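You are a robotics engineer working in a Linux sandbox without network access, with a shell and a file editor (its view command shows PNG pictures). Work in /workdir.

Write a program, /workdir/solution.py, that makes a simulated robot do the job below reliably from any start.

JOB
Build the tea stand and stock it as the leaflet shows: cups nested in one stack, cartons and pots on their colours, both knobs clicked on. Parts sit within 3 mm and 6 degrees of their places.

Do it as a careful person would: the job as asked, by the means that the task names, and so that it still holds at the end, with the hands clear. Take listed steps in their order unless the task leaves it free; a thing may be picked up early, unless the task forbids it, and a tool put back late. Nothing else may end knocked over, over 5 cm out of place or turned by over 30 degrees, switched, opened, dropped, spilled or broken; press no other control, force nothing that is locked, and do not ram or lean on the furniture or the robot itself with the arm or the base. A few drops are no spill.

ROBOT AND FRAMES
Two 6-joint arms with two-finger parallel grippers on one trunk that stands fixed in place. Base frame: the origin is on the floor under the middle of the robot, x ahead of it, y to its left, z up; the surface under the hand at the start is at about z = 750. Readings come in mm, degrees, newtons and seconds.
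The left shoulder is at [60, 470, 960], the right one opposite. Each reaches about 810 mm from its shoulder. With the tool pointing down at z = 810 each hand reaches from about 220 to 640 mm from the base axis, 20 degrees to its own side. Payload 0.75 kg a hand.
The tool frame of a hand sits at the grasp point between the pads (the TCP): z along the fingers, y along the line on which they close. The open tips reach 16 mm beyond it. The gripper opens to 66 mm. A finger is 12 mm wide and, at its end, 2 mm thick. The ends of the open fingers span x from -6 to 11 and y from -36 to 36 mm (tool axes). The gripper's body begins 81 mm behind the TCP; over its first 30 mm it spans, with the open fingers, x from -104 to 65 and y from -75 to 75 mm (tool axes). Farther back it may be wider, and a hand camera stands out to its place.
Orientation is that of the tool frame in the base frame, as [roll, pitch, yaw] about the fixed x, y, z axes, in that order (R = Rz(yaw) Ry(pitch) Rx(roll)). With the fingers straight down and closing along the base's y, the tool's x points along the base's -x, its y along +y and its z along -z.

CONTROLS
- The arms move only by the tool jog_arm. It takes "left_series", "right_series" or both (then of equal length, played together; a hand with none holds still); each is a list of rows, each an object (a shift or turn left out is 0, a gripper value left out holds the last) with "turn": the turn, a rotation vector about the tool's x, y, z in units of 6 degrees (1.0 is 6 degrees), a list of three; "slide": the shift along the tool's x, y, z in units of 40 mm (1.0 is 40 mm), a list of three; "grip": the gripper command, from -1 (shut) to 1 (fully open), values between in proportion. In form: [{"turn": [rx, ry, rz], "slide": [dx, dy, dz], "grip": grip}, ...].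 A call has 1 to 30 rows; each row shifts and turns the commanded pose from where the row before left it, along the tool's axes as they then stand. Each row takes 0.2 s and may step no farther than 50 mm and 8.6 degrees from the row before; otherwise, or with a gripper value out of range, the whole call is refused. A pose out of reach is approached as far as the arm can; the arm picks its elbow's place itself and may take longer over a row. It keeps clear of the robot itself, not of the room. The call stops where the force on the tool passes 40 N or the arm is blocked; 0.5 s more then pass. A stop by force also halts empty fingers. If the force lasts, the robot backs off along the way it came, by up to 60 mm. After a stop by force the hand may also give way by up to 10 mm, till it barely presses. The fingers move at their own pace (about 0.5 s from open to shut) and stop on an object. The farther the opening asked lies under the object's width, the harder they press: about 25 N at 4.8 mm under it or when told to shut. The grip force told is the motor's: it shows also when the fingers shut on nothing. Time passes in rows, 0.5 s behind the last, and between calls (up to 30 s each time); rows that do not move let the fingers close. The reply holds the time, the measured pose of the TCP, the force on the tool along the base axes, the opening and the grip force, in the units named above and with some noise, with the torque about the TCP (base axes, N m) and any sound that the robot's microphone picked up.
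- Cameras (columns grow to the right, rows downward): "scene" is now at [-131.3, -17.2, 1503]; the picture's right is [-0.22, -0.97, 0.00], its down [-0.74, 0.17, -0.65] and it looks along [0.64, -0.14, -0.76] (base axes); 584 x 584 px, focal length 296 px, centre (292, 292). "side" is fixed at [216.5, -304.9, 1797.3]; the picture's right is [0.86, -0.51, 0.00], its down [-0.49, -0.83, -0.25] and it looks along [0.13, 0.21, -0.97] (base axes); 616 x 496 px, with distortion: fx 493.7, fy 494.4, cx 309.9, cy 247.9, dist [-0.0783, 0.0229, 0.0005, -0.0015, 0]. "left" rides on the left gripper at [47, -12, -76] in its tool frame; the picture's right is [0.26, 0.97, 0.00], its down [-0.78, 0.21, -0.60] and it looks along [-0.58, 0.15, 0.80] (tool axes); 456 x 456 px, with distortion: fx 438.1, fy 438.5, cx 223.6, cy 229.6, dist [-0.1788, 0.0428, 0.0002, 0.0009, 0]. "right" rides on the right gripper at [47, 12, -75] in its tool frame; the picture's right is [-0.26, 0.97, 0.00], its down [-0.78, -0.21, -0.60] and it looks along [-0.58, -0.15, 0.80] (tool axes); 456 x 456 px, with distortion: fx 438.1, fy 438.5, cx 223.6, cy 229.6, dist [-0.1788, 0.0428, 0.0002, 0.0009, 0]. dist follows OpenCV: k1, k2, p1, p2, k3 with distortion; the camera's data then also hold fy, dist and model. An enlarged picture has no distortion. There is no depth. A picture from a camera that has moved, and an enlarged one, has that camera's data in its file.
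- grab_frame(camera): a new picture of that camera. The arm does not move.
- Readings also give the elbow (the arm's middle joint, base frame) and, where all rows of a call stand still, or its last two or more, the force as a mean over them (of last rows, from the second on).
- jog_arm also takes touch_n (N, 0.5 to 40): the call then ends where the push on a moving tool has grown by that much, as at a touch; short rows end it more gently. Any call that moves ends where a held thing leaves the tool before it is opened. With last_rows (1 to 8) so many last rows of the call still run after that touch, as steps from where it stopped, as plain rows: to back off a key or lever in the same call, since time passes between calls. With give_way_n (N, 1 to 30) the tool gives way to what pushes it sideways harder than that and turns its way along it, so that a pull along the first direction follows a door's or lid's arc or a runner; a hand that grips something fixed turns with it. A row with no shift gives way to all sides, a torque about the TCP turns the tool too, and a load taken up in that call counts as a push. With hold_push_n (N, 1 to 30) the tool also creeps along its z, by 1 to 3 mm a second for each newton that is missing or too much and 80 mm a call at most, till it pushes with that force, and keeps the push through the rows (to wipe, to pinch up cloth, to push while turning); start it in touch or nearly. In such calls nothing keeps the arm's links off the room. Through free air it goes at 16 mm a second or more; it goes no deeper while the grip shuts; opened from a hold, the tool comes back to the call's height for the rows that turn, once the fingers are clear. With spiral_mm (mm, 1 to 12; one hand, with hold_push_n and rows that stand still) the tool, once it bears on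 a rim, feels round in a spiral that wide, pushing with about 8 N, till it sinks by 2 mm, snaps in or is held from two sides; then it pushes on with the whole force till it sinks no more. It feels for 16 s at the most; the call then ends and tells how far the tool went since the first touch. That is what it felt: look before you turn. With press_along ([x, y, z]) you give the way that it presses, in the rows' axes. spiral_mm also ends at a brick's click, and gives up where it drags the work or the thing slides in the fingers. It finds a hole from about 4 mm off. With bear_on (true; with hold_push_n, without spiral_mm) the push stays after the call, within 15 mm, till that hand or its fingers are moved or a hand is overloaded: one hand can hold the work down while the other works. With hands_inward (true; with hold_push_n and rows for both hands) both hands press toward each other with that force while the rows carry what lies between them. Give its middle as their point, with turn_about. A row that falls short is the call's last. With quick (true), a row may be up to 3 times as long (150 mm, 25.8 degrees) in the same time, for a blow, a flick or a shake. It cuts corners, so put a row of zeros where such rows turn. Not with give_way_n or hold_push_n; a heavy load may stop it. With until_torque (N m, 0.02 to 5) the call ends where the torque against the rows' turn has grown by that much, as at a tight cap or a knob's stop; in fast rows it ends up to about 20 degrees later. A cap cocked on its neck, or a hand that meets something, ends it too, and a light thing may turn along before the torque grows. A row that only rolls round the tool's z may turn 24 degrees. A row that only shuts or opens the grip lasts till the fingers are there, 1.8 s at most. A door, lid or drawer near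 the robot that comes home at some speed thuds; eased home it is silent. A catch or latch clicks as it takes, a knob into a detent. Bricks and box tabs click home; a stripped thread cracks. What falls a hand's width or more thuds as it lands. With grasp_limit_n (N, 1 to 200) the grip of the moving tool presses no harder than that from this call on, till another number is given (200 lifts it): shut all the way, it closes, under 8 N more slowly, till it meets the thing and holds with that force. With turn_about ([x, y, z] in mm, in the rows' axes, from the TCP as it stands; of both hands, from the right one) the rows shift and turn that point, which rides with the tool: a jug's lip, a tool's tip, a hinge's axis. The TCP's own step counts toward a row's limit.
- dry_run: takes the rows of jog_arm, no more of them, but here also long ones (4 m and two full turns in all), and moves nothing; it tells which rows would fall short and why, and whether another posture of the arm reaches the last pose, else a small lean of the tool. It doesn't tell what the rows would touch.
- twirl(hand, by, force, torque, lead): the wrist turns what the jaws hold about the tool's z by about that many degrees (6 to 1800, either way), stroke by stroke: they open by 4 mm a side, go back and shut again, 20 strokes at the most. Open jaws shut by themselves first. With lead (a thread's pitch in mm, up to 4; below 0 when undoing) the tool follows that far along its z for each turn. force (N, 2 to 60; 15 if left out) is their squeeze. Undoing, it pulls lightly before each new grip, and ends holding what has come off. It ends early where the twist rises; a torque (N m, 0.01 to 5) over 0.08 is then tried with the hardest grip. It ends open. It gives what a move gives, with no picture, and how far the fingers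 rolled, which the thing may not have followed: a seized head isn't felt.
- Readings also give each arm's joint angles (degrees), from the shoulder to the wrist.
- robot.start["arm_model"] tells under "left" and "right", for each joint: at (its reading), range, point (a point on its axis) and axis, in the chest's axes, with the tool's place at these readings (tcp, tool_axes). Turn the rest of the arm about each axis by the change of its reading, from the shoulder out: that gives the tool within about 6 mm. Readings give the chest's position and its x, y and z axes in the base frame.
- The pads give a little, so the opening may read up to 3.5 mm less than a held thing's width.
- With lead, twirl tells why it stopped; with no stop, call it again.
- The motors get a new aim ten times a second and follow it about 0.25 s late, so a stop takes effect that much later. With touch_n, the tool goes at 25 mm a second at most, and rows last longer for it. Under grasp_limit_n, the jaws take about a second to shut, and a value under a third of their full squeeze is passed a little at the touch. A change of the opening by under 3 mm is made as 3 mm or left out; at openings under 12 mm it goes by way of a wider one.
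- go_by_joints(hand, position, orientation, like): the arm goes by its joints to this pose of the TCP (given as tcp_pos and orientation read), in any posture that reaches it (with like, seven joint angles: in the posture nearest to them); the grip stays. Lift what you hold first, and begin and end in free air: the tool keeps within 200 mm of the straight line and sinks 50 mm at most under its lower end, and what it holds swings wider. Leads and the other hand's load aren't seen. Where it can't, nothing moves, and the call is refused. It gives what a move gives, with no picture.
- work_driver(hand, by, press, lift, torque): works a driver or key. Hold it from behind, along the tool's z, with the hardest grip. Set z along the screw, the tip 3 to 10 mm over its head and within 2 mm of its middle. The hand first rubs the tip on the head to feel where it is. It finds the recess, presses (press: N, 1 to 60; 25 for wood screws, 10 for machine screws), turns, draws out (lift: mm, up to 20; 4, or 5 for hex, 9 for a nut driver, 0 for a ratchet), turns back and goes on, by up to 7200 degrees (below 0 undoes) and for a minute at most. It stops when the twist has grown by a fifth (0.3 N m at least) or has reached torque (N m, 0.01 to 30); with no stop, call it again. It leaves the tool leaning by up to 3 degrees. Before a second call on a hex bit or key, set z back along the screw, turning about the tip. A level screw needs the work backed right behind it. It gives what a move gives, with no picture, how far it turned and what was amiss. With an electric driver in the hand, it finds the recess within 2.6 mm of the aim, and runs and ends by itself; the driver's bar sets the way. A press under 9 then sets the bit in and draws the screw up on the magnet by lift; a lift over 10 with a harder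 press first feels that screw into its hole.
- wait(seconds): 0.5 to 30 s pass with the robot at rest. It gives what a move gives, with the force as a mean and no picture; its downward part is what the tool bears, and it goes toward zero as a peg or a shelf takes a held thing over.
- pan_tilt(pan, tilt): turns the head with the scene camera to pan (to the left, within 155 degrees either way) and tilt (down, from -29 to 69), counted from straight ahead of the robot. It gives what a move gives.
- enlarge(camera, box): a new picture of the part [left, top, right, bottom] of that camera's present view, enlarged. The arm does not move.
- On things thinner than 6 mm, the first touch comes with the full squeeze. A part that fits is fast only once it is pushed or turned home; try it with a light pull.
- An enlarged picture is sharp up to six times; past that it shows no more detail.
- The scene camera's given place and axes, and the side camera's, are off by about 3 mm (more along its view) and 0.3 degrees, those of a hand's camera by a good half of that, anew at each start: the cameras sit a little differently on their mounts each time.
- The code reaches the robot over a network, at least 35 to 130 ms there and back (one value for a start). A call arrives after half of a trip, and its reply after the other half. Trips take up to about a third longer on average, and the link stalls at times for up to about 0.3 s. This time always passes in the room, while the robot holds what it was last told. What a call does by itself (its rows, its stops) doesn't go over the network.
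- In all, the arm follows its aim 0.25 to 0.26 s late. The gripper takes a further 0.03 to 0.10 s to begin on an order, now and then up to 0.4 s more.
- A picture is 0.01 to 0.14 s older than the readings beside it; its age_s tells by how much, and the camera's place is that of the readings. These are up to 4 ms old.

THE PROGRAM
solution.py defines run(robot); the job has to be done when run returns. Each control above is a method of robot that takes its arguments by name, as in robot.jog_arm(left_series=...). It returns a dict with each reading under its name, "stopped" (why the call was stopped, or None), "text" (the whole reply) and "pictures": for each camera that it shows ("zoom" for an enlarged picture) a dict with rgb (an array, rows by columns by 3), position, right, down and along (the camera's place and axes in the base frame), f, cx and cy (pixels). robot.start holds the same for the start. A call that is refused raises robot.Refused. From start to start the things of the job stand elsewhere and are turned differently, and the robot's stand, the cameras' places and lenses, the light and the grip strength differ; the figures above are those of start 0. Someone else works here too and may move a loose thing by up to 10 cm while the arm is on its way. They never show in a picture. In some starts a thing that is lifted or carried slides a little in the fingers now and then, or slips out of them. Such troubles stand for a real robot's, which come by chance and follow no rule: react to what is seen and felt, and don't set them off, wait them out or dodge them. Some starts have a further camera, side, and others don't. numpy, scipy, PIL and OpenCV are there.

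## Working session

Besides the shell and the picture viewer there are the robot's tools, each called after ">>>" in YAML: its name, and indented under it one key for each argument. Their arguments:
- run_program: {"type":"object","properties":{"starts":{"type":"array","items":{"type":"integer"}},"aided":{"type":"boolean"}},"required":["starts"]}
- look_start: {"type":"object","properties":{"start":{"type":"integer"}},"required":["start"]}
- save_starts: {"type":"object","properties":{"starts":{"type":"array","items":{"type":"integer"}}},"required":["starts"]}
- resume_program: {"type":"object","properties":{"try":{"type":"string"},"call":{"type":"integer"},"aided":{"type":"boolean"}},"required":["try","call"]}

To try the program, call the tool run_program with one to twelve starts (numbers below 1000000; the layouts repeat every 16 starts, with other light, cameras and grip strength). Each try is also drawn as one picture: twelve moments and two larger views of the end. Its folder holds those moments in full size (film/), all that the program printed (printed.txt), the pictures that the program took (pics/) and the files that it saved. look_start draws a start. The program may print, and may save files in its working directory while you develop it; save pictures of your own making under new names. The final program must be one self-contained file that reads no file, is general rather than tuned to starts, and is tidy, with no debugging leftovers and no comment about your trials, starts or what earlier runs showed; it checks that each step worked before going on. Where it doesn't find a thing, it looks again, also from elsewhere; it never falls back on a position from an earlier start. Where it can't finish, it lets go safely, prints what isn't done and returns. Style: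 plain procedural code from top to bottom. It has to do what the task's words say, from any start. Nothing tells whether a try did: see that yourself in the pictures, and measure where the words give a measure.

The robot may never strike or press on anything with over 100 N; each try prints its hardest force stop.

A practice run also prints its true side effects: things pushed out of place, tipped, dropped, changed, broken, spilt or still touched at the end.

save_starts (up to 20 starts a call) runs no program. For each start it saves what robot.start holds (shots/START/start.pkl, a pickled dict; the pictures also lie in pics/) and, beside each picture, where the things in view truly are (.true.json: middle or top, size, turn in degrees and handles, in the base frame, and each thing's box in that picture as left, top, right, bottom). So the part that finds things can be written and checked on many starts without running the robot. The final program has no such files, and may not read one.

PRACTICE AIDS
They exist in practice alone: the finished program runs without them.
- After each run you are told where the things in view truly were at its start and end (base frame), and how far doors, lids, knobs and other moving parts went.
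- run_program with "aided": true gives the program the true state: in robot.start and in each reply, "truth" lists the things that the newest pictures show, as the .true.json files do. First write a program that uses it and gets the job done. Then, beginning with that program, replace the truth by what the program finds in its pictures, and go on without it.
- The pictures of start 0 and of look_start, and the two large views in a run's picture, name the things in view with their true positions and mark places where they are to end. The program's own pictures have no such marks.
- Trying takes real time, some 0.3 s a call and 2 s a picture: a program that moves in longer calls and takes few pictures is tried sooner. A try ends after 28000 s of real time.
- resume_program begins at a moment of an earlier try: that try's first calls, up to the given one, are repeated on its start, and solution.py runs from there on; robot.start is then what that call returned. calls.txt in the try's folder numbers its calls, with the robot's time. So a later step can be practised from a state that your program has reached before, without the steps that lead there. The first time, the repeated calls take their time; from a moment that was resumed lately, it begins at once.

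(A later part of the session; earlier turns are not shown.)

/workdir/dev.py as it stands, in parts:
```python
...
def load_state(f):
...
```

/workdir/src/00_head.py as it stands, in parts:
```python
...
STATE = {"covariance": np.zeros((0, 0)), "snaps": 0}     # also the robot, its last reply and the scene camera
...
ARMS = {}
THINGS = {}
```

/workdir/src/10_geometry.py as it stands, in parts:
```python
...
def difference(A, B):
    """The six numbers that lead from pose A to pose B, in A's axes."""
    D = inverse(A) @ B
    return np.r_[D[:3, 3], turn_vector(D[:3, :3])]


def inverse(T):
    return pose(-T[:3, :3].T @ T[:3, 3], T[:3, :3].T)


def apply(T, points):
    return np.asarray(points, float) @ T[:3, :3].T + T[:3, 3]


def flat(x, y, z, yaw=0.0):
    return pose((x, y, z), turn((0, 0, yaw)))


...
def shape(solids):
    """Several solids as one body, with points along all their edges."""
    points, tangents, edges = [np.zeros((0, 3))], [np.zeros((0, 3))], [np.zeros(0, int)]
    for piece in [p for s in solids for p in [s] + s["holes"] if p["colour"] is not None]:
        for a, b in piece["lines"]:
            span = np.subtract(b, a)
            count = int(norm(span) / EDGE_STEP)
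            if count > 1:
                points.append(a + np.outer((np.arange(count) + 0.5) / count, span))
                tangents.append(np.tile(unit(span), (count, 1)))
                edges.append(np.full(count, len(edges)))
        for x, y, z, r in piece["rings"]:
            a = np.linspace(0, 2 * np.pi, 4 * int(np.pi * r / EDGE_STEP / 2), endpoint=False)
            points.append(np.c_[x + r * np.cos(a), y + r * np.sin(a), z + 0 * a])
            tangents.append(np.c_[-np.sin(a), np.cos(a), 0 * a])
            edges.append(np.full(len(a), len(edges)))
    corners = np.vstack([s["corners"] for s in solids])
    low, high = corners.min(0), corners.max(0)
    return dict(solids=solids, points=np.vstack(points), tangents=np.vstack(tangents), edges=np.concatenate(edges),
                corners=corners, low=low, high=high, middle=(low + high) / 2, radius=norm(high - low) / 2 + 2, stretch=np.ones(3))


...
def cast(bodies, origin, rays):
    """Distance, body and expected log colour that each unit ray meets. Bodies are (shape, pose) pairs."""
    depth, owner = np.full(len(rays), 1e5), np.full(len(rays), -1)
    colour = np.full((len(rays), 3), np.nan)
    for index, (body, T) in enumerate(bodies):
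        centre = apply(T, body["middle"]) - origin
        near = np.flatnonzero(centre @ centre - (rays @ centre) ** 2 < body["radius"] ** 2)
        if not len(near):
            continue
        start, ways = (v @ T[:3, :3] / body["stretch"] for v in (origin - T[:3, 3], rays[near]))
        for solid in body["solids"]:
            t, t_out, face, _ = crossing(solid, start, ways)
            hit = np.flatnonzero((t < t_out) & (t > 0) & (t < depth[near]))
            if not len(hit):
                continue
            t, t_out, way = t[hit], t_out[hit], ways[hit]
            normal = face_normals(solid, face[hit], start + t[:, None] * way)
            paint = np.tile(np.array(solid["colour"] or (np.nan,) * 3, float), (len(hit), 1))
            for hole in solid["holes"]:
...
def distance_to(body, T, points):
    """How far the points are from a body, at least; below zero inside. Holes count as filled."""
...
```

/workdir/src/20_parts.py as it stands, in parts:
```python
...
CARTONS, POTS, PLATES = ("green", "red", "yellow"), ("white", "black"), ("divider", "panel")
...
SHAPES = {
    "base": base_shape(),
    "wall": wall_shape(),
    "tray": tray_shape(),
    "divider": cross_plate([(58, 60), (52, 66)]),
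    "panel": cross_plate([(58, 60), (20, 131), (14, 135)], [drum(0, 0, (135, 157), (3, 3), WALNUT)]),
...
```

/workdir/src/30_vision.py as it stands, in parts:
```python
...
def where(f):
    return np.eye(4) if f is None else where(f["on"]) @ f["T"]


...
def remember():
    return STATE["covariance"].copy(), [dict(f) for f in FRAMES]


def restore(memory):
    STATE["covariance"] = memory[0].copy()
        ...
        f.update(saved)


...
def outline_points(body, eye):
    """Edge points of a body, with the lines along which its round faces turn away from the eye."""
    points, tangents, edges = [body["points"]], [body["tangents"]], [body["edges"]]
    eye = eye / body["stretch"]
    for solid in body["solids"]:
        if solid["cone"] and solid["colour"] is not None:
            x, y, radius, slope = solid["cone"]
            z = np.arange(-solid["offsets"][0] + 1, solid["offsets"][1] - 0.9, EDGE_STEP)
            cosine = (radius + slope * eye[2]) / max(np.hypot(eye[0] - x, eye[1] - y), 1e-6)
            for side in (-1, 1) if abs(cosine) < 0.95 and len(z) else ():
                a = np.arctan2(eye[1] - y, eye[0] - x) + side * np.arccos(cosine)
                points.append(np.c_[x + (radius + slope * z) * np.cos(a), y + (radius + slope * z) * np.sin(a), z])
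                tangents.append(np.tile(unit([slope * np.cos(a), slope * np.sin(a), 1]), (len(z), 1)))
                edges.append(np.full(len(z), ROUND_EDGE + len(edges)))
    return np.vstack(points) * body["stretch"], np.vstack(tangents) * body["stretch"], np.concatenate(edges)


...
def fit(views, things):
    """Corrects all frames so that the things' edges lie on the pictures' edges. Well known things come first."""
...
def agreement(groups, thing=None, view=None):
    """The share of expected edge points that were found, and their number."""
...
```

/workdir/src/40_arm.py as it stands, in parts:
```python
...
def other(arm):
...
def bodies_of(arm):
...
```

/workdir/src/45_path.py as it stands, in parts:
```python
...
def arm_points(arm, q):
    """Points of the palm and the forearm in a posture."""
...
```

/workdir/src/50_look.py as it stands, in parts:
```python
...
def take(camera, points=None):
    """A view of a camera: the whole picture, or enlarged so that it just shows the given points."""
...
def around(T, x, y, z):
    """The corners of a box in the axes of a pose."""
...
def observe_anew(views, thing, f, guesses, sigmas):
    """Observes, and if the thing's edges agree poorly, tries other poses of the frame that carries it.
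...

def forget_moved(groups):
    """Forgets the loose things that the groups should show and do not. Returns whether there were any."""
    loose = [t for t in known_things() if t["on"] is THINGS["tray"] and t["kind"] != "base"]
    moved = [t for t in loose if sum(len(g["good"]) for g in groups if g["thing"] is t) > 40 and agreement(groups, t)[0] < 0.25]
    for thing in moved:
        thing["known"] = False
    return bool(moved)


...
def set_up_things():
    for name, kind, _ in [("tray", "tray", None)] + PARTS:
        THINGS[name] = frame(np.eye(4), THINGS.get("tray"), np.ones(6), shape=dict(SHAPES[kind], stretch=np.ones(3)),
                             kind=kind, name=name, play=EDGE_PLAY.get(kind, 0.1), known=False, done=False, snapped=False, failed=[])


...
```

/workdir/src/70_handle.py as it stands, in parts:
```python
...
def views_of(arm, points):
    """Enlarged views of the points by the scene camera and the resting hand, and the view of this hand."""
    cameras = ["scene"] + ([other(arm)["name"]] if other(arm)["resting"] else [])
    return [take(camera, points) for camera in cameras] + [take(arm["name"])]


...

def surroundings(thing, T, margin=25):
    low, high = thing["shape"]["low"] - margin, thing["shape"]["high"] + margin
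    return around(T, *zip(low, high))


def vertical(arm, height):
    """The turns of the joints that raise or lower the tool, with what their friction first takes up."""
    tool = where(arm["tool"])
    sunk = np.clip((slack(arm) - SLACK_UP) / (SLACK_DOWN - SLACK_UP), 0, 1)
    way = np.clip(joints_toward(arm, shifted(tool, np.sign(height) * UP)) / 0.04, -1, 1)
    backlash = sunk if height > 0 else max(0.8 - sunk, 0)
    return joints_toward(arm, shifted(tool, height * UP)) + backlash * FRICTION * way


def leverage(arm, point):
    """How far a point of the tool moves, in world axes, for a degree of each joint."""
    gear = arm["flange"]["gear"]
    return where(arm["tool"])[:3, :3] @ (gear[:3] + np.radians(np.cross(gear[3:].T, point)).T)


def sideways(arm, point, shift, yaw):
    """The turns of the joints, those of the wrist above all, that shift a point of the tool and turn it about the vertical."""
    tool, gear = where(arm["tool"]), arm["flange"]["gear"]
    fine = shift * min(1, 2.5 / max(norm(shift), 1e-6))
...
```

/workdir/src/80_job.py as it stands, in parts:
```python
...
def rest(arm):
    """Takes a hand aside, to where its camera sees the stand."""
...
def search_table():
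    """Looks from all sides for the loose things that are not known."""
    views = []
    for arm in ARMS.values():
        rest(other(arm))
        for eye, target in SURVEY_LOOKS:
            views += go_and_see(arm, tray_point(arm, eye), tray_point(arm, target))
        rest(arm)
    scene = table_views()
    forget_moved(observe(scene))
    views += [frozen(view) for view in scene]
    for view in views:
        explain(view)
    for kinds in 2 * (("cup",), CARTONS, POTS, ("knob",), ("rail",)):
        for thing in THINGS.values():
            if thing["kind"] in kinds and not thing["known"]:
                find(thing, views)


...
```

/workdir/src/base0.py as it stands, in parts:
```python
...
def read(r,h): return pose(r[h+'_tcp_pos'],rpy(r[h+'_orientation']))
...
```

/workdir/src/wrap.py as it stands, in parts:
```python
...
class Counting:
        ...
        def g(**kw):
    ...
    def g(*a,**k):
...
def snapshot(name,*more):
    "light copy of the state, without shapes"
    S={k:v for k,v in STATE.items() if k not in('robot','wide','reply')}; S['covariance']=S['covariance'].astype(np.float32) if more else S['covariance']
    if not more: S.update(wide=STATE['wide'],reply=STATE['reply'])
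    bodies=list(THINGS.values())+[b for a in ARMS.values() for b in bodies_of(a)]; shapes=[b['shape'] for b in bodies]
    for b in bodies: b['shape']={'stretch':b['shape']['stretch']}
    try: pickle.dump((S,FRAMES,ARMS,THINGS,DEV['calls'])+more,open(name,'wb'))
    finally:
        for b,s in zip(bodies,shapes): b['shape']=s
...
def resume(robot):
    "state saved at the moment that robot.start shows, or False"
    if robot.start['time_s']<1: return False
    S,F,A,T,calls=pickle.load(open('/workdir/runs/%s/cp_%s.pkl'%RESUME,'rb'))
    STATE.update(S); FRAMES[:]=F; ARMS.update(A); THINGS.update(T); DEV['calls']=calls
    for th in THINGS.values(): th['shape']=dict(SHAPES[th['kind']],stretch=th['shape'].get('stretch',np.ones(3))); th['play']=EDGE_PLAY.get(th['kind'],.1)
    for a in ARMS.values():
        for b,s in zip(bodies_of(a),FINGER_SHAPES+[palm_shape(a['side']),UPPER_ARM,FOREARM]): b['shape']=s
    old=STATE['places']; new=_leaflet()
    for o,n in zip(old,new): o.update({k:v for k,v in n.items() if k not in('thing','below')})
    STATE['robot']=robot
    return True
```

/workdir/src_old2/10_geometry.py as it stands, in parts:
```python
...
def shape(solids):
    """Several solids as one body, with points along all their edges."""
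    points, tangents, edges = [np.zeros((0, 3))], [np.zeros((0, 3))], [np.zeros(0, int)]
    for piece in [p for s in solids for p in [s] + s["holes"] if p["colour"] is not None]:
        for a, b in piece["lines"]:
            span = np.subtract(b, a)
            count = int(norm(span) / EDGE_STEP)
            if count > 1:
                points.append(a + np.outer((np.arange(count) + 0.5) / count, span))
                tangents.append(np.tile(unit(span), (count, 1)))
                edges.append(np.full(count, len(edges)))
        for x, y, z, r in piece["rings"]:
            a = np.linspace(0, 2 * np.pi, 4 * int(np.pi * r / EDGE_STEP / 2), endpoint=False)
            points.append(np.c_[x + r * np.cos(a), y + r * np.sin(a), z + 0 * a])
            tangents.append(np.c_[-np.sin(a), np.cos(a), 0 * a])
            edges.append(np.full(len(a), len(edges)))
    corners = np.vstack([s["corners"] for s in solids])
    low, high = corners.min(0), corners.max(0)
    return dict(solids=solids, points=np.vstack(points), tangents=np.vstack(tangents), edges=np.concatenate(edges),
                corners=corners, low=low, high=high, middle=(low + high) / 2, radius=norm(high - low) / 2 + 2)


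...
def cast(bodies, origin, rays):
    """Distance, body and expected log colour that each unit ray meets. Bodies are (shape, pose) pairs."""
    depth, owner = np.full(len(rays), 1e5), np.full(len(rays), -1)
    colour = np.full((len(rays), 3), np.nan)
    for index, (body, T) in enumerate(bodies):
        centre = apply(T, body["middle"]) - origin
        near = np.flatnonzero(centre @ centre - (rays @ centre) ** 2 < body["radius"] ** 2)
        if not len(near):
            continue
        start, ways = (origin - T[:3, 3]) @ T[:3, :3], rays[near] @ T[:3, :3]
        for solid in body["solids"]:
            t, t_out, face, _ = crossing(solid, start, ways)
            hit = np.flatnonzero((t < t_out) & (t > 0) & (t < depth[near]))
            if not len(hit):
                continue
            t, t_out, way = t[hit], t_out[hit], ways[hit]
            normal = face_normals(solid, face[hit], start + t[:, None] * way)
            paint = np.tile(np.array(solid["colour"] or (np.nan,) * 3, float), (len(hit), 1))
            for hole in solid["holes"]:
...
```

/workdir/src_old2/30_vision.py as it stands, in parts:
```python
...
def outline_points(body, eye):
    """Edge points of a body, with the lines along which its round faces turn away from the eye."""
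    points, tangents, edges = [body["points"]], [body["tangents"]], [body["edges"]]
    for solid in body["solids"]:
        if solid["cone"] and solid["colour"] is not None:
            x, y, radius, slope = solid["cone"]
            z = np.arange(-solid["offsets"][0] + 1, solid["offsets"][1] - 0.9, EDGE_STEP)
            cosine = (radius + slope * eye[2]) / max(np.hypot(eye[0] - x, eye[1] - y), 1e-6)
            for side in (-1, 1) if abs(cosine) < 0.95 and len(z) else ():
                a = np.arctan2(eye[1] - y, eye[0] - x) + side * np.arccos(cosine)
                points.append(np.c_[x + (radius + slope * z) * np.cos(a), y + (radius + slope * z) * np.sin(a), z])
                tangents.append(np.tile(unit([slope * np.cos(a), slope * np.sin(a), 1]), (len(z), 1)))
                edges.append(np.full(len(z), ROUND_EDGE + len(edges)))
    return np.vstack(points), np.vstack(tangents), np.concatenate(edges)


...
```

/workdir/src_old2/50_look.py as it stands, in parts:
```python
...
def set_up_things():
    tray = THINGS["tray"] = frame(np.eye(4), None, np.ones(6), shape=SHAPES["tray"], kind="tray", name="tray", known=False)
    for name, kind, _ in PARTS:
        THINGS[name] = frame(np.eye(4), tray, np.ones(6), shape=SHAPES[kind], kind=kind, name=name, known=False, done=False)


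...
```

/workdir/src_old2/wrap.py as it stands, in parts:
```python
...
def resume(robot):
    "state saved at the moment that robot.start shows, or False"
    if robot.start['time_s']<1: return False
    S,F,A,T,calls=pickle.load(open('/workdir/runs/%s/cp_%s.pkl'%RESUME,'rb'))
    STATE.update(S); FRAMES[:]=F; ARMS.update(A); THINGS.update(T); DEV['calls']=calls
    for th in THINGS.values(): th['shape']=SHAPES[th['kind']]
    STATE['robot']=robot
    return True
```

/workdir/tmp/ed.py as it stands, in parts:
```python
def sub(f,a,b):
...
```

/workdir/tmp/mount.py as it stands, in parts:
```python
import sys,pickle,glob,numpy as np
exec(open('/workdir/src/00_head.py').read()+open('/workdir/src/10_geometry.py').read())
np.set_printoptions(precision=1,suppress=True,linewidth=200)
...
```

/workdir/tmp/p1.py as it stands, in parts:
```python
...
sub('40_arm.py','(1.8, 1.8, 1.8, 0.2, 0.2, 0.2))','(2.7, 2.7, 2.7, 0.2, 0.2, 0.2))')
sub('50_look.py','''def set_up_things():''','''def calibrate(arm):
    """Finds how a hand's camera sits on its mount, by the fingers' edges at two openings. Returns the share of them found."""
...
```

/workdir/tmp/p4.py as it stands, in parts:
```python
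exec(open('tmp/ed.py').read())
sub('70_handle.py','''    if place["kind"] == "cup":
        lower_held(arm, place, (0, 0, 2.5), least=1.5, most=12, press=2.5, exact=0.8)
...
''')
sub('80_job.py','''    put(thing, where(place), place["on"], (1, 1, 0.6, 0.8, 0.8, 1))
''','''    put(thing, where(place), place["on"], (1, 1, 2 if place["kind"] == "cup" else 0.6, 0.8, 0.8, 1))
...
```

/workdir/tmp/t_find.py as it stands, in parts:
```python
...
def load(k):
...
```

```bash
cd /workdir; cat > tmp/p5.py <<'EOF'
exec(open('tmp/ed.py').read())
# no more oval cups
sub('10_geometry.py',''', radius=norm(high - low) / 2 + 2, stretch=np.ones(3))''',''', radius=norm(high - low) / 2 + 2)''')
sub('10_geometry.py','''        start, ways = (v @ T[:3, :3] / body["stretch"] for v in (origin - T[:3, 3], rays[near]))
''','''        start, ways = (origin - T[:3, 3]) @ T[:3, :3], rays[near] @ T[:3, :3]
''')
sub('30_vision.py','''    eye = eye / body["stretch"]
''','')
sub('30_vision.py','''np.vstack(points) * body["stretch"], np.vstack(tangents) * body["stretch"], ''','''np.vstack(points), np.vstack(tangents), ''')
sub('50_look.py','''shape=dict(SHAPES[kind], stretch=np.ones(3)),''','''shape=SHAPES[kind],''')
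sub('wrap.py','''b['shape']={'stretch':b['shape']['stretch']}''','''b['shape']={}''')
sub('wrap.py','''th['shape']=dict(SHAPES[th['kind']],stretch=th['shape'].get('stretch',np.ones(3)))''','''th['shape']=SHAPES[th['kind']]''')
# the base may be moved
sub('50_look.py','''def forget_moved(groups):''','''def surroundings(thing, T, margin=25):
    low, high = thing["shape"]["low"] - margin, thing["shape"]["high"] + margin
    return around(T, *zip(low, high))


def find_base():
    """Looks at the base, and seeks it all round its last place if it is not there. The parts on it go along."""
    base = THINGS["base"]
    cameras = ["scene"] + [hand for hand, arm in ARMS.items() if arm["resting"]]
    views = [take(camera, surroundings(base, where(base), 70)) for camera in cameras]
    guesses = [base["T"] @ flat(x, y, 0) for x, y in itertools.product(range(-90, 91, 30), repeat=2) if np.hypot(x, y) < 110]
    observe_anew(views, base, base, guesses, (12, 12, 0, 0, 0, 5))


def base_in_doubt(views):
    """Whether the views miss many of the base's edges where they should show them."""
    memory = remember()
    groups = fit(views, [THINGS["base"]])
    restore(memory)
    return sum(len(g["good"]) for g in groups) > 40 and agreement(groups)[0] < 0.6


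def forget_moved(groups):''')
sub('70_handle.py','''def surroundings(thing, T, margin=25):
    low, high = thing["shape"]["low"] - margin, thing["shape"]["high"] + margin
    return around(T, *zip(low, high))


''','')
sub('70_handle.py','''    return [take(camera, points) for camera in cameras] + [take(arm["name"])]
''','''    views = [take(camera, points) for camera in cameras] + [take(arm["name"])]
    if base_in_doubt(views):
        find_base()
    return views
''')
sub('80_job.py','''    views = []
    for arm in ARMS.values():
        rest(other(arm))
''','''    views = []
    find_base()
    for arm in ARMS.values():
        rest(other(arm))
''')
sub('80_job.py','''(("cup",), CARTONS, POTS, ("knob",), ("rail",))''','''(("wall",) + PLATES, ("cup",), CARTONS, POTS, ("knob",), ("rail",))''')
EOF
python tmp/p5.py; sed -i "s/th\['shape'\]=dict(SHAPES\[th\['kind'\]\],stretch=th\['shape'\].get('stretch',np.ones(3)))/th['shape']=SHAPES[th['kind']]/" dev.py
cat >> dev.py <<'EOF'
def load_look(run,k):
    "state before look k of a run, and its views"
    import json
    d='/workdir/runs/%s/'%run
    calls,cams=load_state(d+'s%03d.pkl'%k)
    nums=[int(l.split()[0]) for l in open(d+'calls.txt') if l.split() and l.split()[-1] in('enlarge','grab_frame')]
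    files=sorted([f for f in glob.glob(d+'pics/*.png') if not os.path.basename(f).startswith('000_')],key=lambda f:int(os.path.basename(f).split('_')[0]))
    fs=[f for n,f in zip(nums,files) if n<=calls][-len(cams):]
    views=[]
    for c,f in zip(cams,fs):
        j=json.load(open(f[:-4]+'.json'))
        views.append(dict(j,rgb=np.array(Image.open(f).convert('RGB')),frame=STATE['scene'] if c=='scene' else ARMS[c]['camera'],camera=c,robot=[b for a in ARMS.values() for b in bodies_of(a)]))
    return views
EOF
cat > tmp/t_base.py <<'EOF'
exec(open('/workdir/dev.py').read())
for k in (21,22,27,40):
    V=load_look('038_start42',k); base=THINGS['base']; T0=where(base)
    t=time.process_time(); d=base_in_doubt(V); t1=time.process_time()
    guesses = [base["T"] @ flat(x, y, 0) for x, y in itertools.product(range(-90, 91, 30), repeat=2) if np.hypot(x, y) < 110]
    s=observe_anew(V[:2], base, base, guesses, (12, 12, 0, 0, 0, 5))
    print(k,d,round(t1-t,2),round(s,2),difference(T0,where(base)),round(time.process_time()-t1,1))
import random
for run in sorted(glob.glob('/workdir/runs/038_start*')):
    if run.endswith('42'): continue
    n=len(glob.glob(run+'/s[0-9]*.pkl')); out=[]
    for k in range(16,n,9):
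        try: V=load_look(os.path.basename(run),k)
        except Exception as e: continue
        if len(V)<3 or V[1]['camera']=='scene': continue
        G=fit(V,[THINGS['base']]); out.append('%d/%d'%(100*agreement(G)[0],sum(len(g['good']) for g in G)))
    print(run[-7:],' '.join(out),flush=True)
EOF
export OMP_NUM_THREADS=1 OPENBLAS_NUM_THREADS=1; cat runs/038_start42/pics/006_zoom.json | head -c 400; echo; python tmp/t_base.py
```

```text
{"position": [-136.5, -17.4, 1496.2], "right": [-0.2386, -0.9711, 0.0], "down": [-0.7907, 0.1943, -0.5806], "along": [0.5638, -0.1385, -0.8142], "f": 1229.3, "cx": 770.5, "cy": 306.7, "age_s": 0.098}
21 True 0.29 0.99 [-24.03 -18.31  -0.05   0.01  -0.    -0.33] 13.1
22 True 0.3 0.99 [-23.9  -17.96   0.03   0.01   0.02  -0.31] 12.8
27 True 0.36 0.97 [-26.94 -21.24   0.04   0.06  -0.05  -0.1 ] 12.8
40 True 0.44 0.97 [-27.01 -21.26   0.05   0.09  -0.05  -0.06] 13.2
start33 96/183 94/1825 96/336 91/538 90/584 85/387 0/0 89/373 82/278 99/116 0/0 92/154 43/53 96/118 85/254 70/31 0/0 0/0 96/155 90/154 100/15 100/15 0/0
start34 88/89 95/1802 95/495 98/230 83/614 90/441 87/471 93/318 73/187 85/189 84/334 81/324
start35 95/152 93/1523 96/461 83/164 94/190 88/454 88/553 89/479 89/442 99/141 97/36 70/44 98/85 90/147 88/206 94/91 93/164 90/177 97/151 85/147 96/219 95/94 96/105
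start36 96/61 95/1789 95/352 87/262 99/199 97/197 92/427 83/461 100/73 96/94 83/246 83/206 84/241 86/244 85/200 87/226 80/229 83/222
start37 94/36 95/1785 95/400 98/164 93/622 80/547 88/408 98/148 100/44 47/80 89/209 91/207 98/142 77/117 93/116 96/174 87/122 98/69
start38 100/106 96/1818 97/1041 92/700 91/457 0/0 91/331 90/301 90/291 100/44 97/188 97/43 100/44 92/194 92/165 99/150 100/107 90/178 90/164 88/227 98/67 87/179 83/143 97/113 94/172 89/119 95/104
start41 93/196 95/1810 95/494 84/167 96/214 96/75 83/758 85/381 97/166 97/44 97/42 0/0 93/265 89/253 83/197 97/42 98/74
start43 100/108 92/1686 95/460 96/598 95/210 85/415 86/438 96/459 96/167 98/130 98/127 0/0 86/100 0/0 0/0 97/188 77/130 96/181 95/131 0/0 0/0 96/123 0/0
start44 93/133 97/1785 95/391 88/394 88/552 84/490 100/41 84/298 89/249 64/65 85/74 71/220 78/192 54/196 72/281
start45 91/141 96/1771 90/325 89/412 0/0 100/9 95/138 85/260 85/220 98/97 96/157 90/141 95/84 89/103 98/50 93/131 96/188
start47 99/106 98/1787 62/564 86/172 95/206 97/194 79/912 82/186 100/37 80/210 85/222 75/56 90/207 100/59 91/87 94/18 91/184 90/142 92/123 78/162 96/63 80/228 36/123
```

```bash
cd /workdir; . tmp/fn.sh; brief 038_start47 1840 1945 200; pics 038_47:1863 038_47:1890 038_47:1920 038_47:1931
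```

```text
[1841] SOUND ['heard: snap'] []
[1846] look 219 s0.91 l0.82 r0.85 corr 0.4 
[1846] AFTER True [-0.16 0.51 0.09 0.07 0.04 0. ]
[1846] CARRY True
[1846] FILL 17 knob True
[1847] CHECKPOINT 18
[1847] PLAN knob knob 2 left cost 3.3 at [0. 0. 13.] w20 along [0.16 -0.59 -0.79]
[1850] look 220 r0.91 corr 0.2 
[1856] look 221 s0.88 r0.86 l1.00 corr 0.7 POOR [('cup 3', (0.48), 27), ('cup 4', (0.06), 16)]
[1867] look 222 s0.89 r0.85 l1.00 corr 0.2 POOR [('cup 3', (0.48), 25), ('cup 4', (0.06), 16)]
[1871] grasp off [3. 2.1 1.1] w 21.8
[1871] release 
[1874] PICK knob 2 False 29.8
[1874] CARRY False
[1874] PLAN knob knob 2 left cost 2.2 at [0. 0. 13.] w20 along [0.16 -0.59 -0.79]
[1881] look 223 s0.86 r0.81 l0.00 corr 1.4 base [-1.4 -1. -0.1 0.1 -0. 0.2] POOR [('cup 3', (0.39), 23), ('cup 4', (0.0), 0)]
[1892] look 224 s0.88 r0.84 l0.97 corr 0.5 POOR [('cup 3', (0.42), 26), ('cup 4', (0.0), 0)]
[1898] grasp off [2.5 1.4 1.1] w 23.7
[1898] release 
[1901] PICK knob 2 False 29.4
[1901] CARRY False
[1901] PLAN knob knob 2 left cost 3.7 at [0. 0. 13.] w20 along [0.21 -0.34 -0.92]
[1908] look 225 s0.87 r0.86 l0.98 corr 1.9 base [-2. -0.9 0. 0.1 0. 0.3] POOR [('cup 3', (0.38), 26), ('cup 4', (0.0), 0)]
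[1919] look 226 s0.89 r0.85 l0.97 corr 0.5 POOR [('cup 3', (0.48), 27), ('cup 4', (0.04), 28)]
[1926] grasp off [5.5 8.3 0.5] w 15.0
[1931] look 227 s0.00 r0.00 l0.00 corr 0.0 slip [0. 0. 0. 0. 0. 0.] 0.00[0, 0, 0] at 
[1931] look 228 s0.00 r0.59 l0.00 corr 0.2 slip [-0. -0. 0. -0. -0. -0.] 0.00[0, 0, 0] at POOR [('far wall', (0.0), 0), ('cup 1', (0.42), 19), ('cup 2', (0.0), 0), ('cup 3', (0.23), 22)]
[1931] look 229 s0.00 r0.59 l0.00 corr 0.2 slip [0. 0. 0. 0. 0. 0.] 0.00[0, 0, 0] at POOR [('far wall', (0.0), 0), ('cup 1', (0.42), 19), ('cup 2', (0.0), 0), ('cup 3', (0.23), 22)]
[1931] PICK knob 2 False 15.0
[1934] look 230 s0.86 r0.82 l0.00 corr 1.2 slip [0. 0. -0.1 0. -0. -0. ] 0.08[1, 0, 0] at base [-0.8 -2.1 -0.3 0. -0. 0.5] POOR [('cup 3', (0.46), 24), ('cup 4', (0.04), 23)]
[1934] look 231 s0.88 r0.82 l0.00 corr 1.2 slip [0.6 0.1 -0.2 0. -0.1 -0. ] 0.75[0, 3, 0] at base [-0.8 -2.1 -0.3 0. -0. 0.5] POOR [('cup 3', (0.46), 24), ('cup 4', (0.04), 23)]
[1935] SOUND ['heard: thud'] []
[1938] SEAT False
[1938] release [-4.56 -1.27 39.57 -0.53 0.51 -0.04]
[1941] CARRY False
[1945] look 232 l0.90 corr 0.3 
```

View /workdir/tmp/a.jpg

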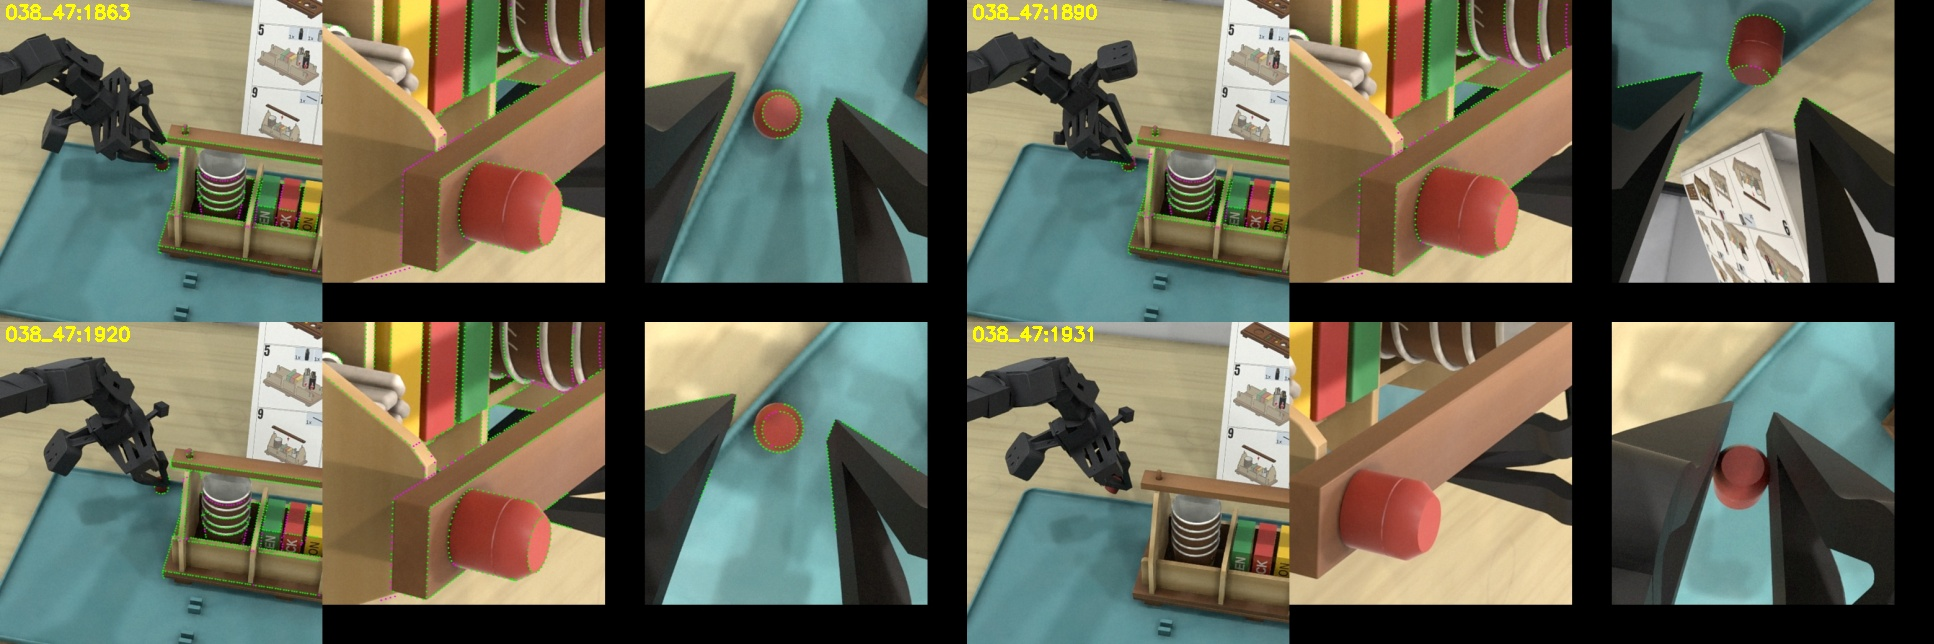

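```bash
cd /workdir; . tmp/fn.sh; show 038_start47 1851 1881 150; cat > tmp/t_a.py <<'EOF'
exec(open('/workdir/dev.py').read())
for k in (222,224,226):
    V=load_look('038_start47',k); a=ARMS['left']; kn=THINGS['knob 2']
    print(k,'knob on tray',kn['T'][:3,3])
    for dz in (0,-10,-20):
        P=arm_points(a,a['q'])+[0,0,dz]
        d={n:distance_to(t['shape'],where(t),P) for n,t in THINGS.items() if t['on'] is THINGS['base'] or n=='base'}
        n=min(d,key=lambda n:d[n].min()); print('  ',dz,n,d[n].min().round(1),apply(inverse(where(a['tool'])),P[d[n].argmin()]-[0,0,dz]))
EOF
python tmp/t_a.py
```

```text
[1852] l 1 d [-2.9 -2.8 -0.2] mv [-0.3 -0.9 -1.9] off [-0.4 -0.9 -4.9] w 38.1 g 0.1 s -1.0 F [8 1 3] 
[1853] l 28 d [239.2 -198. -224.4] mv [237.2 -197.9 -219.2] off [-3.4 -3.8 -0.4] w 38.1 g 0.1 s 4.0 F [-15 5 3] 
[1856] look 221 s0.88 r0.86 l1.00 corr 0.7 POOR [('cup 3', (0.48), 27), ('cup 4', (0.06), 16)]
[1857] l 1 d [2.6 4.5 -0. ] mv [1.3 -1. -0.1] off [-4.7 -9.3 -0.5] w 38.1 g 0.0 s 3.9 F [-15 4 3] 
[1858] l 1 d [1.3 5.5 0. ] mv [1.4 5.2 -0.3] off [-4.6 -9.6 -0.8] w 38.1 g 0.1 s 3.6 F [-14 4 1] 
[1859] l 1 d [-0.1 0.1 -10.6] mv [0.1 0.8 -10.1] off [-4.5 -8.9 -0.2] w 38.1 g 0.1 s 4.3 F [-13 3 3] 
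[1860] l 1 d [-0.1 -0.5 -6.1] mv [0.2 0.1 -6.2] off [-4.3 -8.3 -0.3] w 38.1 g 0.1 s 4.4 F [-13 3 4] 
[1861] l 1 d [-0.3 -0.6 -3.3] mv [0.5 -1.7 -1.9] off [-3.6 -9.5 1. ] w 38.1 g 0.1 s 5.7 F [-9 1 4] 
[1862] l 1 d [-0.6 1.1 -2.9] mv [-0.6 0.1 -3.2] off [-3.6 -10.5 0.7] w 38.1 g 0.0 s 5.4 F [-11 3 3] 
[1863] l 1 d [0. 0.7 -2.2] mv [1.2 0.7 -0.5] off [-2.4 -10.4 2.4] w 38.1 g 0.1 s 7.1 F [-5 1 4] 
[1864] l 1 d [-1.3 0. -1.7] mv [-1. 0.1 -1.7] off [-2.1 -10.3 2.5] w 38.1 g 0.0 s 7.2 F [-8 1 2] 
[1867] look 222 s0.89 r0.85 l1.00 corr 0.2 POOR [('cup 3', (0.48), 25), ('cup 4', (0.06), 16)]
[1868] l 1 d [-0.3 -0.1 -8.6] mv [-0.8 0.9 -9.2] off [-2.7 -9.3 1.9] w 38.1 g 0.0 s 5.5 F [-11 2 3] 
[1869] l 1 d [0.5 -1. -4.5] mv [-1. 0.3 -6. ] off [-4.2 -8. 0.4] w 38.1 g 0.2 s 4.3 F [-14 4 4] 
[1870] l 1 d [1.3 -1. -2.1] mv [1.3 -1.1 -3.8] off [-4.4 -8.2 -1.4] w 38.1 g 0.0 s 2.5 F [-15 4 5] 
[1871] grasp off [3. 2.1 1.1] w 21.8
[1871] release 
[1873] l 1 d [-0.5 0.4 37.4] mv [-3.7 -0.2 23.7] off [-4. -7.2 -14. ] w 29.8 g 0.0 s -10.1 F [16 -4 -6] 
[1874] l 1 d [-0.3 0.3 6.7] mv [-2. 0.5 3.6] off [-5.7 -6.9 -17.1] w 29.8 g 0.1 s -13.2 F [7 -2 -6] 
[1874] PICK knob 2 False 29.8
[1874] CARRY False
[1874] PLAN knob knob 2 left cost 2.2 at [0. 0. 13.] w20 along [0.16 -0.59 -0.79]
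[1876] l 2 d [-4.3 -6.2 32.3] mv [-5.4 -1.7 28.7] off [-5.6 -1.7 -18.7] w 37.8 g 0.1 s -14.8 F [0 0 -6] 
[1877] l 10 d [6.4 -5.7 0. ] mv [8.2 -6. 14.3] off [-3.4 -2.1 -4.6] w 37.8 g 0.1 s -0.7 F [-5 3 0] 
[1878] l 1 d [-0.4 -0.2 -29.9] mv [3.6 -1.7 -20.8] off [0.3 -3.9 4.6] w 37.8 g 0.2 s 6.5 F [2 -1 4] 
[1881] look 223 s0.86 r0.81 l0.00 corr 1.4 base [-1.4 -1. -0.1 0.1 -0. 0.2] POOR [('cup 3', (0.39), 23), ('cup 4', (0.0), 0)]
222 knob on tray [-197.96  113.7     0.04]
   0 rail 55.8 [ 32.72  45.1  -72.49]
   -10 rail 58.0 [ 32.72  45.1  -72.49]
   -20 base 57.9 [ 17.82  67.82 -72.54]
224 knob on tray [-202.17  114.04   -0.02]
   0 rail 56.7 [-33. -45. -72.]
   -10 rail 56.7 [-33. -45. -72.]
   -20 first panel 56.1 [-80.09 -26.   -94.18]
226 knob on tray [-204.32  113.92   -0.12]
   0 rail 32.4 [ 19.62  76.32 -94.09]
   -10 rail 34.8 [  19.63   76.31 -103.63]
   -20 far wall 33.5 [ 19.62  76.35 -72.63]
```

```bash
cd /workdir; . tmp/fn.sh; brief 038_start38 613 990 175 | grep -v 'lower' | cut -c1-175 | head -90
```

```text
[613] look 73 s0.89 l0.91 r0.97 corr 1.3 
[613] AFTER True [-0.89 -0.03 -0.36 -0.14 0.22 -0.12]
[613] CARRY True
[613] SITS yellow carton True [-0.89 -0.03 -0.36 -0.14 0.22 -0.12]
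[613] FILL 6 yellow True
[614] CHECKPOINT 07
[614] PLAN white white pot right cost 0.4 at [0. 0. 56.] w34 along [0.1 0.09 -0.99]
[621] look 74 s0.89 l0.99 r0.89 corr 0.4 
[629] look 75 s0.88 l0.99 r0.89 corr 0.2 
[639] grasp off [0.3 -0.9 -1.8] w 32.3
[643] look 76 s0.91 l0.94 r0.82 corr 0.3 slip [0.2 0.6 -0.1 0.6 -0.2 0. ] 0.77[31, 38, 78] at 
[643] PICK white pot True 32.3
[649] look 77 s0.86 l0.92 r0.83 corr 0.2 slip [0.1 -0.4 -0.1 -0.3 -0. 0. ] 0.57[8, 34, 64] at [-1.35 -3.41 107.51 -0.41 -0.1 -0.28] 
[668] look 78 s0.89 l0.94 r0.83 corr 0.4 slip [-0.2 -0.2 -0.1 -0.1 0.3 0. ] 0.68[16, 9, 70] at [-0.29 -0.68 16.67 -0.52 0.65 0.16] 
[687] RUB False [0.76 -0.81 5.25 -0.82 0.46 0.15]
[687] ENTER (0, 0) [0.76 -0.81 5.25 -0.82 0.46 0.15]
[691] look 79 s0.89 l0.94 r0.83 corr 0.1 slip [-0.1 -0.1 0.1 -0.1 0.1 -0. ] 0.75[8, 4, 85] at [0.71 -0.67 5.51 -0.91 0.52 0.16] 
[696] look 80 s0.88 l0.94 r0.84 corr 0.1 slip [0. -0. -0. 0. 0. 0.] 0.69[14, 10, 71] at [1.61 -1.55 20.17 -0.7 0.73 0.42] 
[717] RUB False [0.54 -0.53 5.31 -0.79 0.83 0.05]
[717] ENTER (0, 0) [0.54 -0.53 5.31 -0.79 0.83 0.05]
[721] look 81 s0.90 l0.93 r0.83 corr 0.2 slip [0.1 -0. 0.1 -0.1 -0.2 -0. ] 0.73[9, 3, 82] at [0.75 -0.6 5.52 -0.87 0.61 0.02] 
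[726] look 82 s0.90 l0.94 r0.81 corr 0.1 slip [0.1 -0. 0.1 -0. 0. 0. ] 0.67[17, 9, 69] at [-1.35 2.09 16.13 0.07 1.36 0.34] 
[742] RUB False [0.52 0.32 5.43 -0.34 0.67 0.03]
[742] ENTER (0, 0.9) [0.52 0.32 5.43 -0.34 0.67 0.03]
[746] look 83 s0.90 l0.94 r0.83 corr 0.5 slip [0.1 -0. 0.4 -0.1 -0.2 -0. ] 0.77[10, 5, 84] at [0.36 0.57 5.87 -0.43 0.48 0.07] 
[751] look 84 s0.88 l0.94 r0.81 corr 0.1 slip [0. 0. -0. 0. 0. 0.] 0.67[17, 8, 70] at [-1.9 2.96 14.83 0.53 1.33 0.42] 
[765] RUB False [0.97 -0.58 5.8 -0.09 0.35 0.07]
[765] ENTER (0.9, -0.5) [0.97 -0.58 5.8 -0.09 0.35 0.07]
[769] look 85 s0.89 l0.93 r0.84 corr 0.3 slip [-0.4 0.1 -0.2 0.1 0.4 0. ] 0.75[8, 4, 83] at [0.77 -0.47 5.6 -0.03 0.82 0.07] 
[774] look 86 s0.89 l0.94 r0.86 corr 0.7 slip [-0.2 0.1 -0.3 0.1 0.1 0. ] 0.78[17, 9, 84] at [-0.97 -0.64 17.97 0.44 1.73 0.06] 
[791] RUB False [-1.27 0.14 6.03 0.05 1.66 0.04]
[791] ENTER (-0.9, -0.5) [-1.27 0.14 6.03 0.05 1.66 0.04]
[795] look 87 s0.90 l0.94 r0.83 corr 0.9 slip [0.7 -0.1 1.1 -0.1 -0.7 -0. ] 0.73[12, 6, 61] at [-1.2 0.55 6.49 0.11 1.12 0.07] 
[800] look 88 s0.88 l0.93 r0.83 corr 0.5 slip [-0. -0. -0. 0. 0.1 0. ] 0.66[17, 7, 69] at [-1.17 0.73 17.37 0.42 1.27 0.36] 
[820] RUB False [0.77 -1.33 7.18 -0.96 1.63 0.23]
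[820] ENTER (0, -1.7) [0.77 -1.33 7.18 -0.96 1.63 0.23]
[824] look 89 s0.88 l0.94 r0.82 corr 0.6 slip [0.1 0. -0. -0.1 -0.3 -0. ] 0.72[8, 6, 79] at [0.51 -1.04 6.6 -0.95 1.42 0.18] 
[829] look 90 s0.88 l0.94 r0.81 corr 0.1 slip [-0. 0. 0. 0.1 0.1 0. ] 0.68[14, 9, 67] at [-0.09 -3. 18.46 -0.88 1.38 0.16] 
[851] RUB False [1.42 -0.03 6.09 0.95 -0.29 -0.27]
[851] ENTER (1.5, 0.9) [1.42 -0.03 6.09 0.95 -0.29 -0.27]
[855] look 91 s0.88 l0.94 r0.82 corr 0.3 slip [-0.8 0. -0.3 0. 0.8 -0. ] 0.72[9, 4, 81] at [0.82 0.25 5.98 0.92 0.46 -0.21] 
[860] look 92 s0.88 l0.94 r0.85 corr 0.6 slip [0. -0. -0.2 -0. -0.1 -0. ] 0.67[10, 8, 72] at [2.38 4.52 18.01 1.52 0.98 0.25] 
[877] RUB False [-1.89 0.65 6.27 0.36 1.92 0.12]
[877] ENTER (-1.5, 0.9) [-1.89 0.65 6.27 0.36 1.92 0.12]
[881] look 93 s0.88 l0.94 r0.83 corr 0.6 slip [1.2 -0.2 0.2 -0.2 -1.2 -0. ] 0.77[12, 7, 69] at [-0.46 0.39 6.09 0.17 0.69 0.27] 
[886] look 94 s0.88 l0.95 r0.81 corr 0.1 slip [-0.2 0. 0. 0. 0.2 0. ] 0.65[18, 9, 66] at [-1.65 2.41 16.13 1.43 1.64 0.73] base [0.6 -0.7 -0. 0. -0. -0.3] 
[886] SEAT False
[889] look 95 s0.87 l0.95 r0.52 corr 0.0 slip [0.2 -0.1 0. -0. -0.1 0. ] 0.64[17, 11, 63] at [-1.38 2.25 16.17 1.43 1.57 0.73] 
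[895] look 96 s0.83 l0.93 r0.78 corr 0.4 slip [-0.4 0.1 -0. 0.1 0.1 -0. ] 0.62[17, 28, 68] at [4.03 -1.22 35.01 0.14 -0.63 0.17] 
[900] ENTER (0, 0) [0.67 0.28 4.73 0.07 -0.38 0.04]
[904] look 97 s0.84 l0.96 r0.83 corr 0.3 slip [-0.7 0. -0.7 -0. 0.7 0. ] 0.68[20, 11, 59] at [-1.77 0.78 6.4 0.17 0.79 0.26] 
[904] SEAT True
[904] release [-1.77 0.78 6.4 0.17 0.79 0.26]
[909] look 98 s0.89 l0.99 r0.95 corr 0.2 
[909] AFTER True [-1.39 0.43 -0.12 -0.01 0.04 -0. ]
[909] CARRY False
[909] PLAN white white pot right cost 0.5 at [0. 0. 56.] w34 along [0. -0. -1.]
[914] look 99 s0.90 l0.99 r0.94 corr 0.3 
[923] look 100 s0.90 l0.98 r0.96 corr 0.2 
[931] grasp off [0.1 -0. -0.9] w 32.7
[935] look 101 s0.89 l0.99 r0.83 corr 0.4 slip [1. 0.3 -0.4 0.4 -1. 0. ] 0.82[34, 48, 58] at 
[935] PICK white pot True 32.7
[941] look 102 s0.89 l0.96 r0.90 corr 0.5 slip [-0.2 0. 0.5 0. 0.2 0. ] 0.78[28, 50, 58] at [-1.64 -2.17 99.82 0.4 0.27 -0.03] 
[964] look 103 s0.88 l0.95 r0.87 corr 0.7 slip [0.1 -0. -0.1 -0. 0. 0. ] 0.82[14, 11, 69] at [-1.04 1.03 13.15 -0.25 -0.35 0.05] 
[977] ENTER (0, 0) [0.27 0.02 0.14 -0.38 -0.75 -0.11]
[981] look 104 s0.90 l0.94 r0.82 corr 0.3 slip [-0.2 0. -0.3 0. 0.2 -0. ] 0.75[8, 5, 54] at [-0.29 0.66 0.32 -0.26 -0.44 -0.13] 
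[981] SEAT True
[981] release [-0.29 0.66 0.32 -0.26 -0.44 -0.13]
[987] look 105 s0.88 l0.96 r0.93 corr 1.5 
[987] AFTER True [-0.33 0.33 0.03 -0.06 -0. 0. ]
[987] CARRY True
[987] SITS white pot True [-0.33 0.33 0.03 -0.06 -0. 0. ]
[987] FILL 7 white True
[988] CHECKPOINT 08
[988] PLAN black black pot right cost 0.3 at [0. 0. 56.] w34 along [0.07 0.25 -0.97]
```

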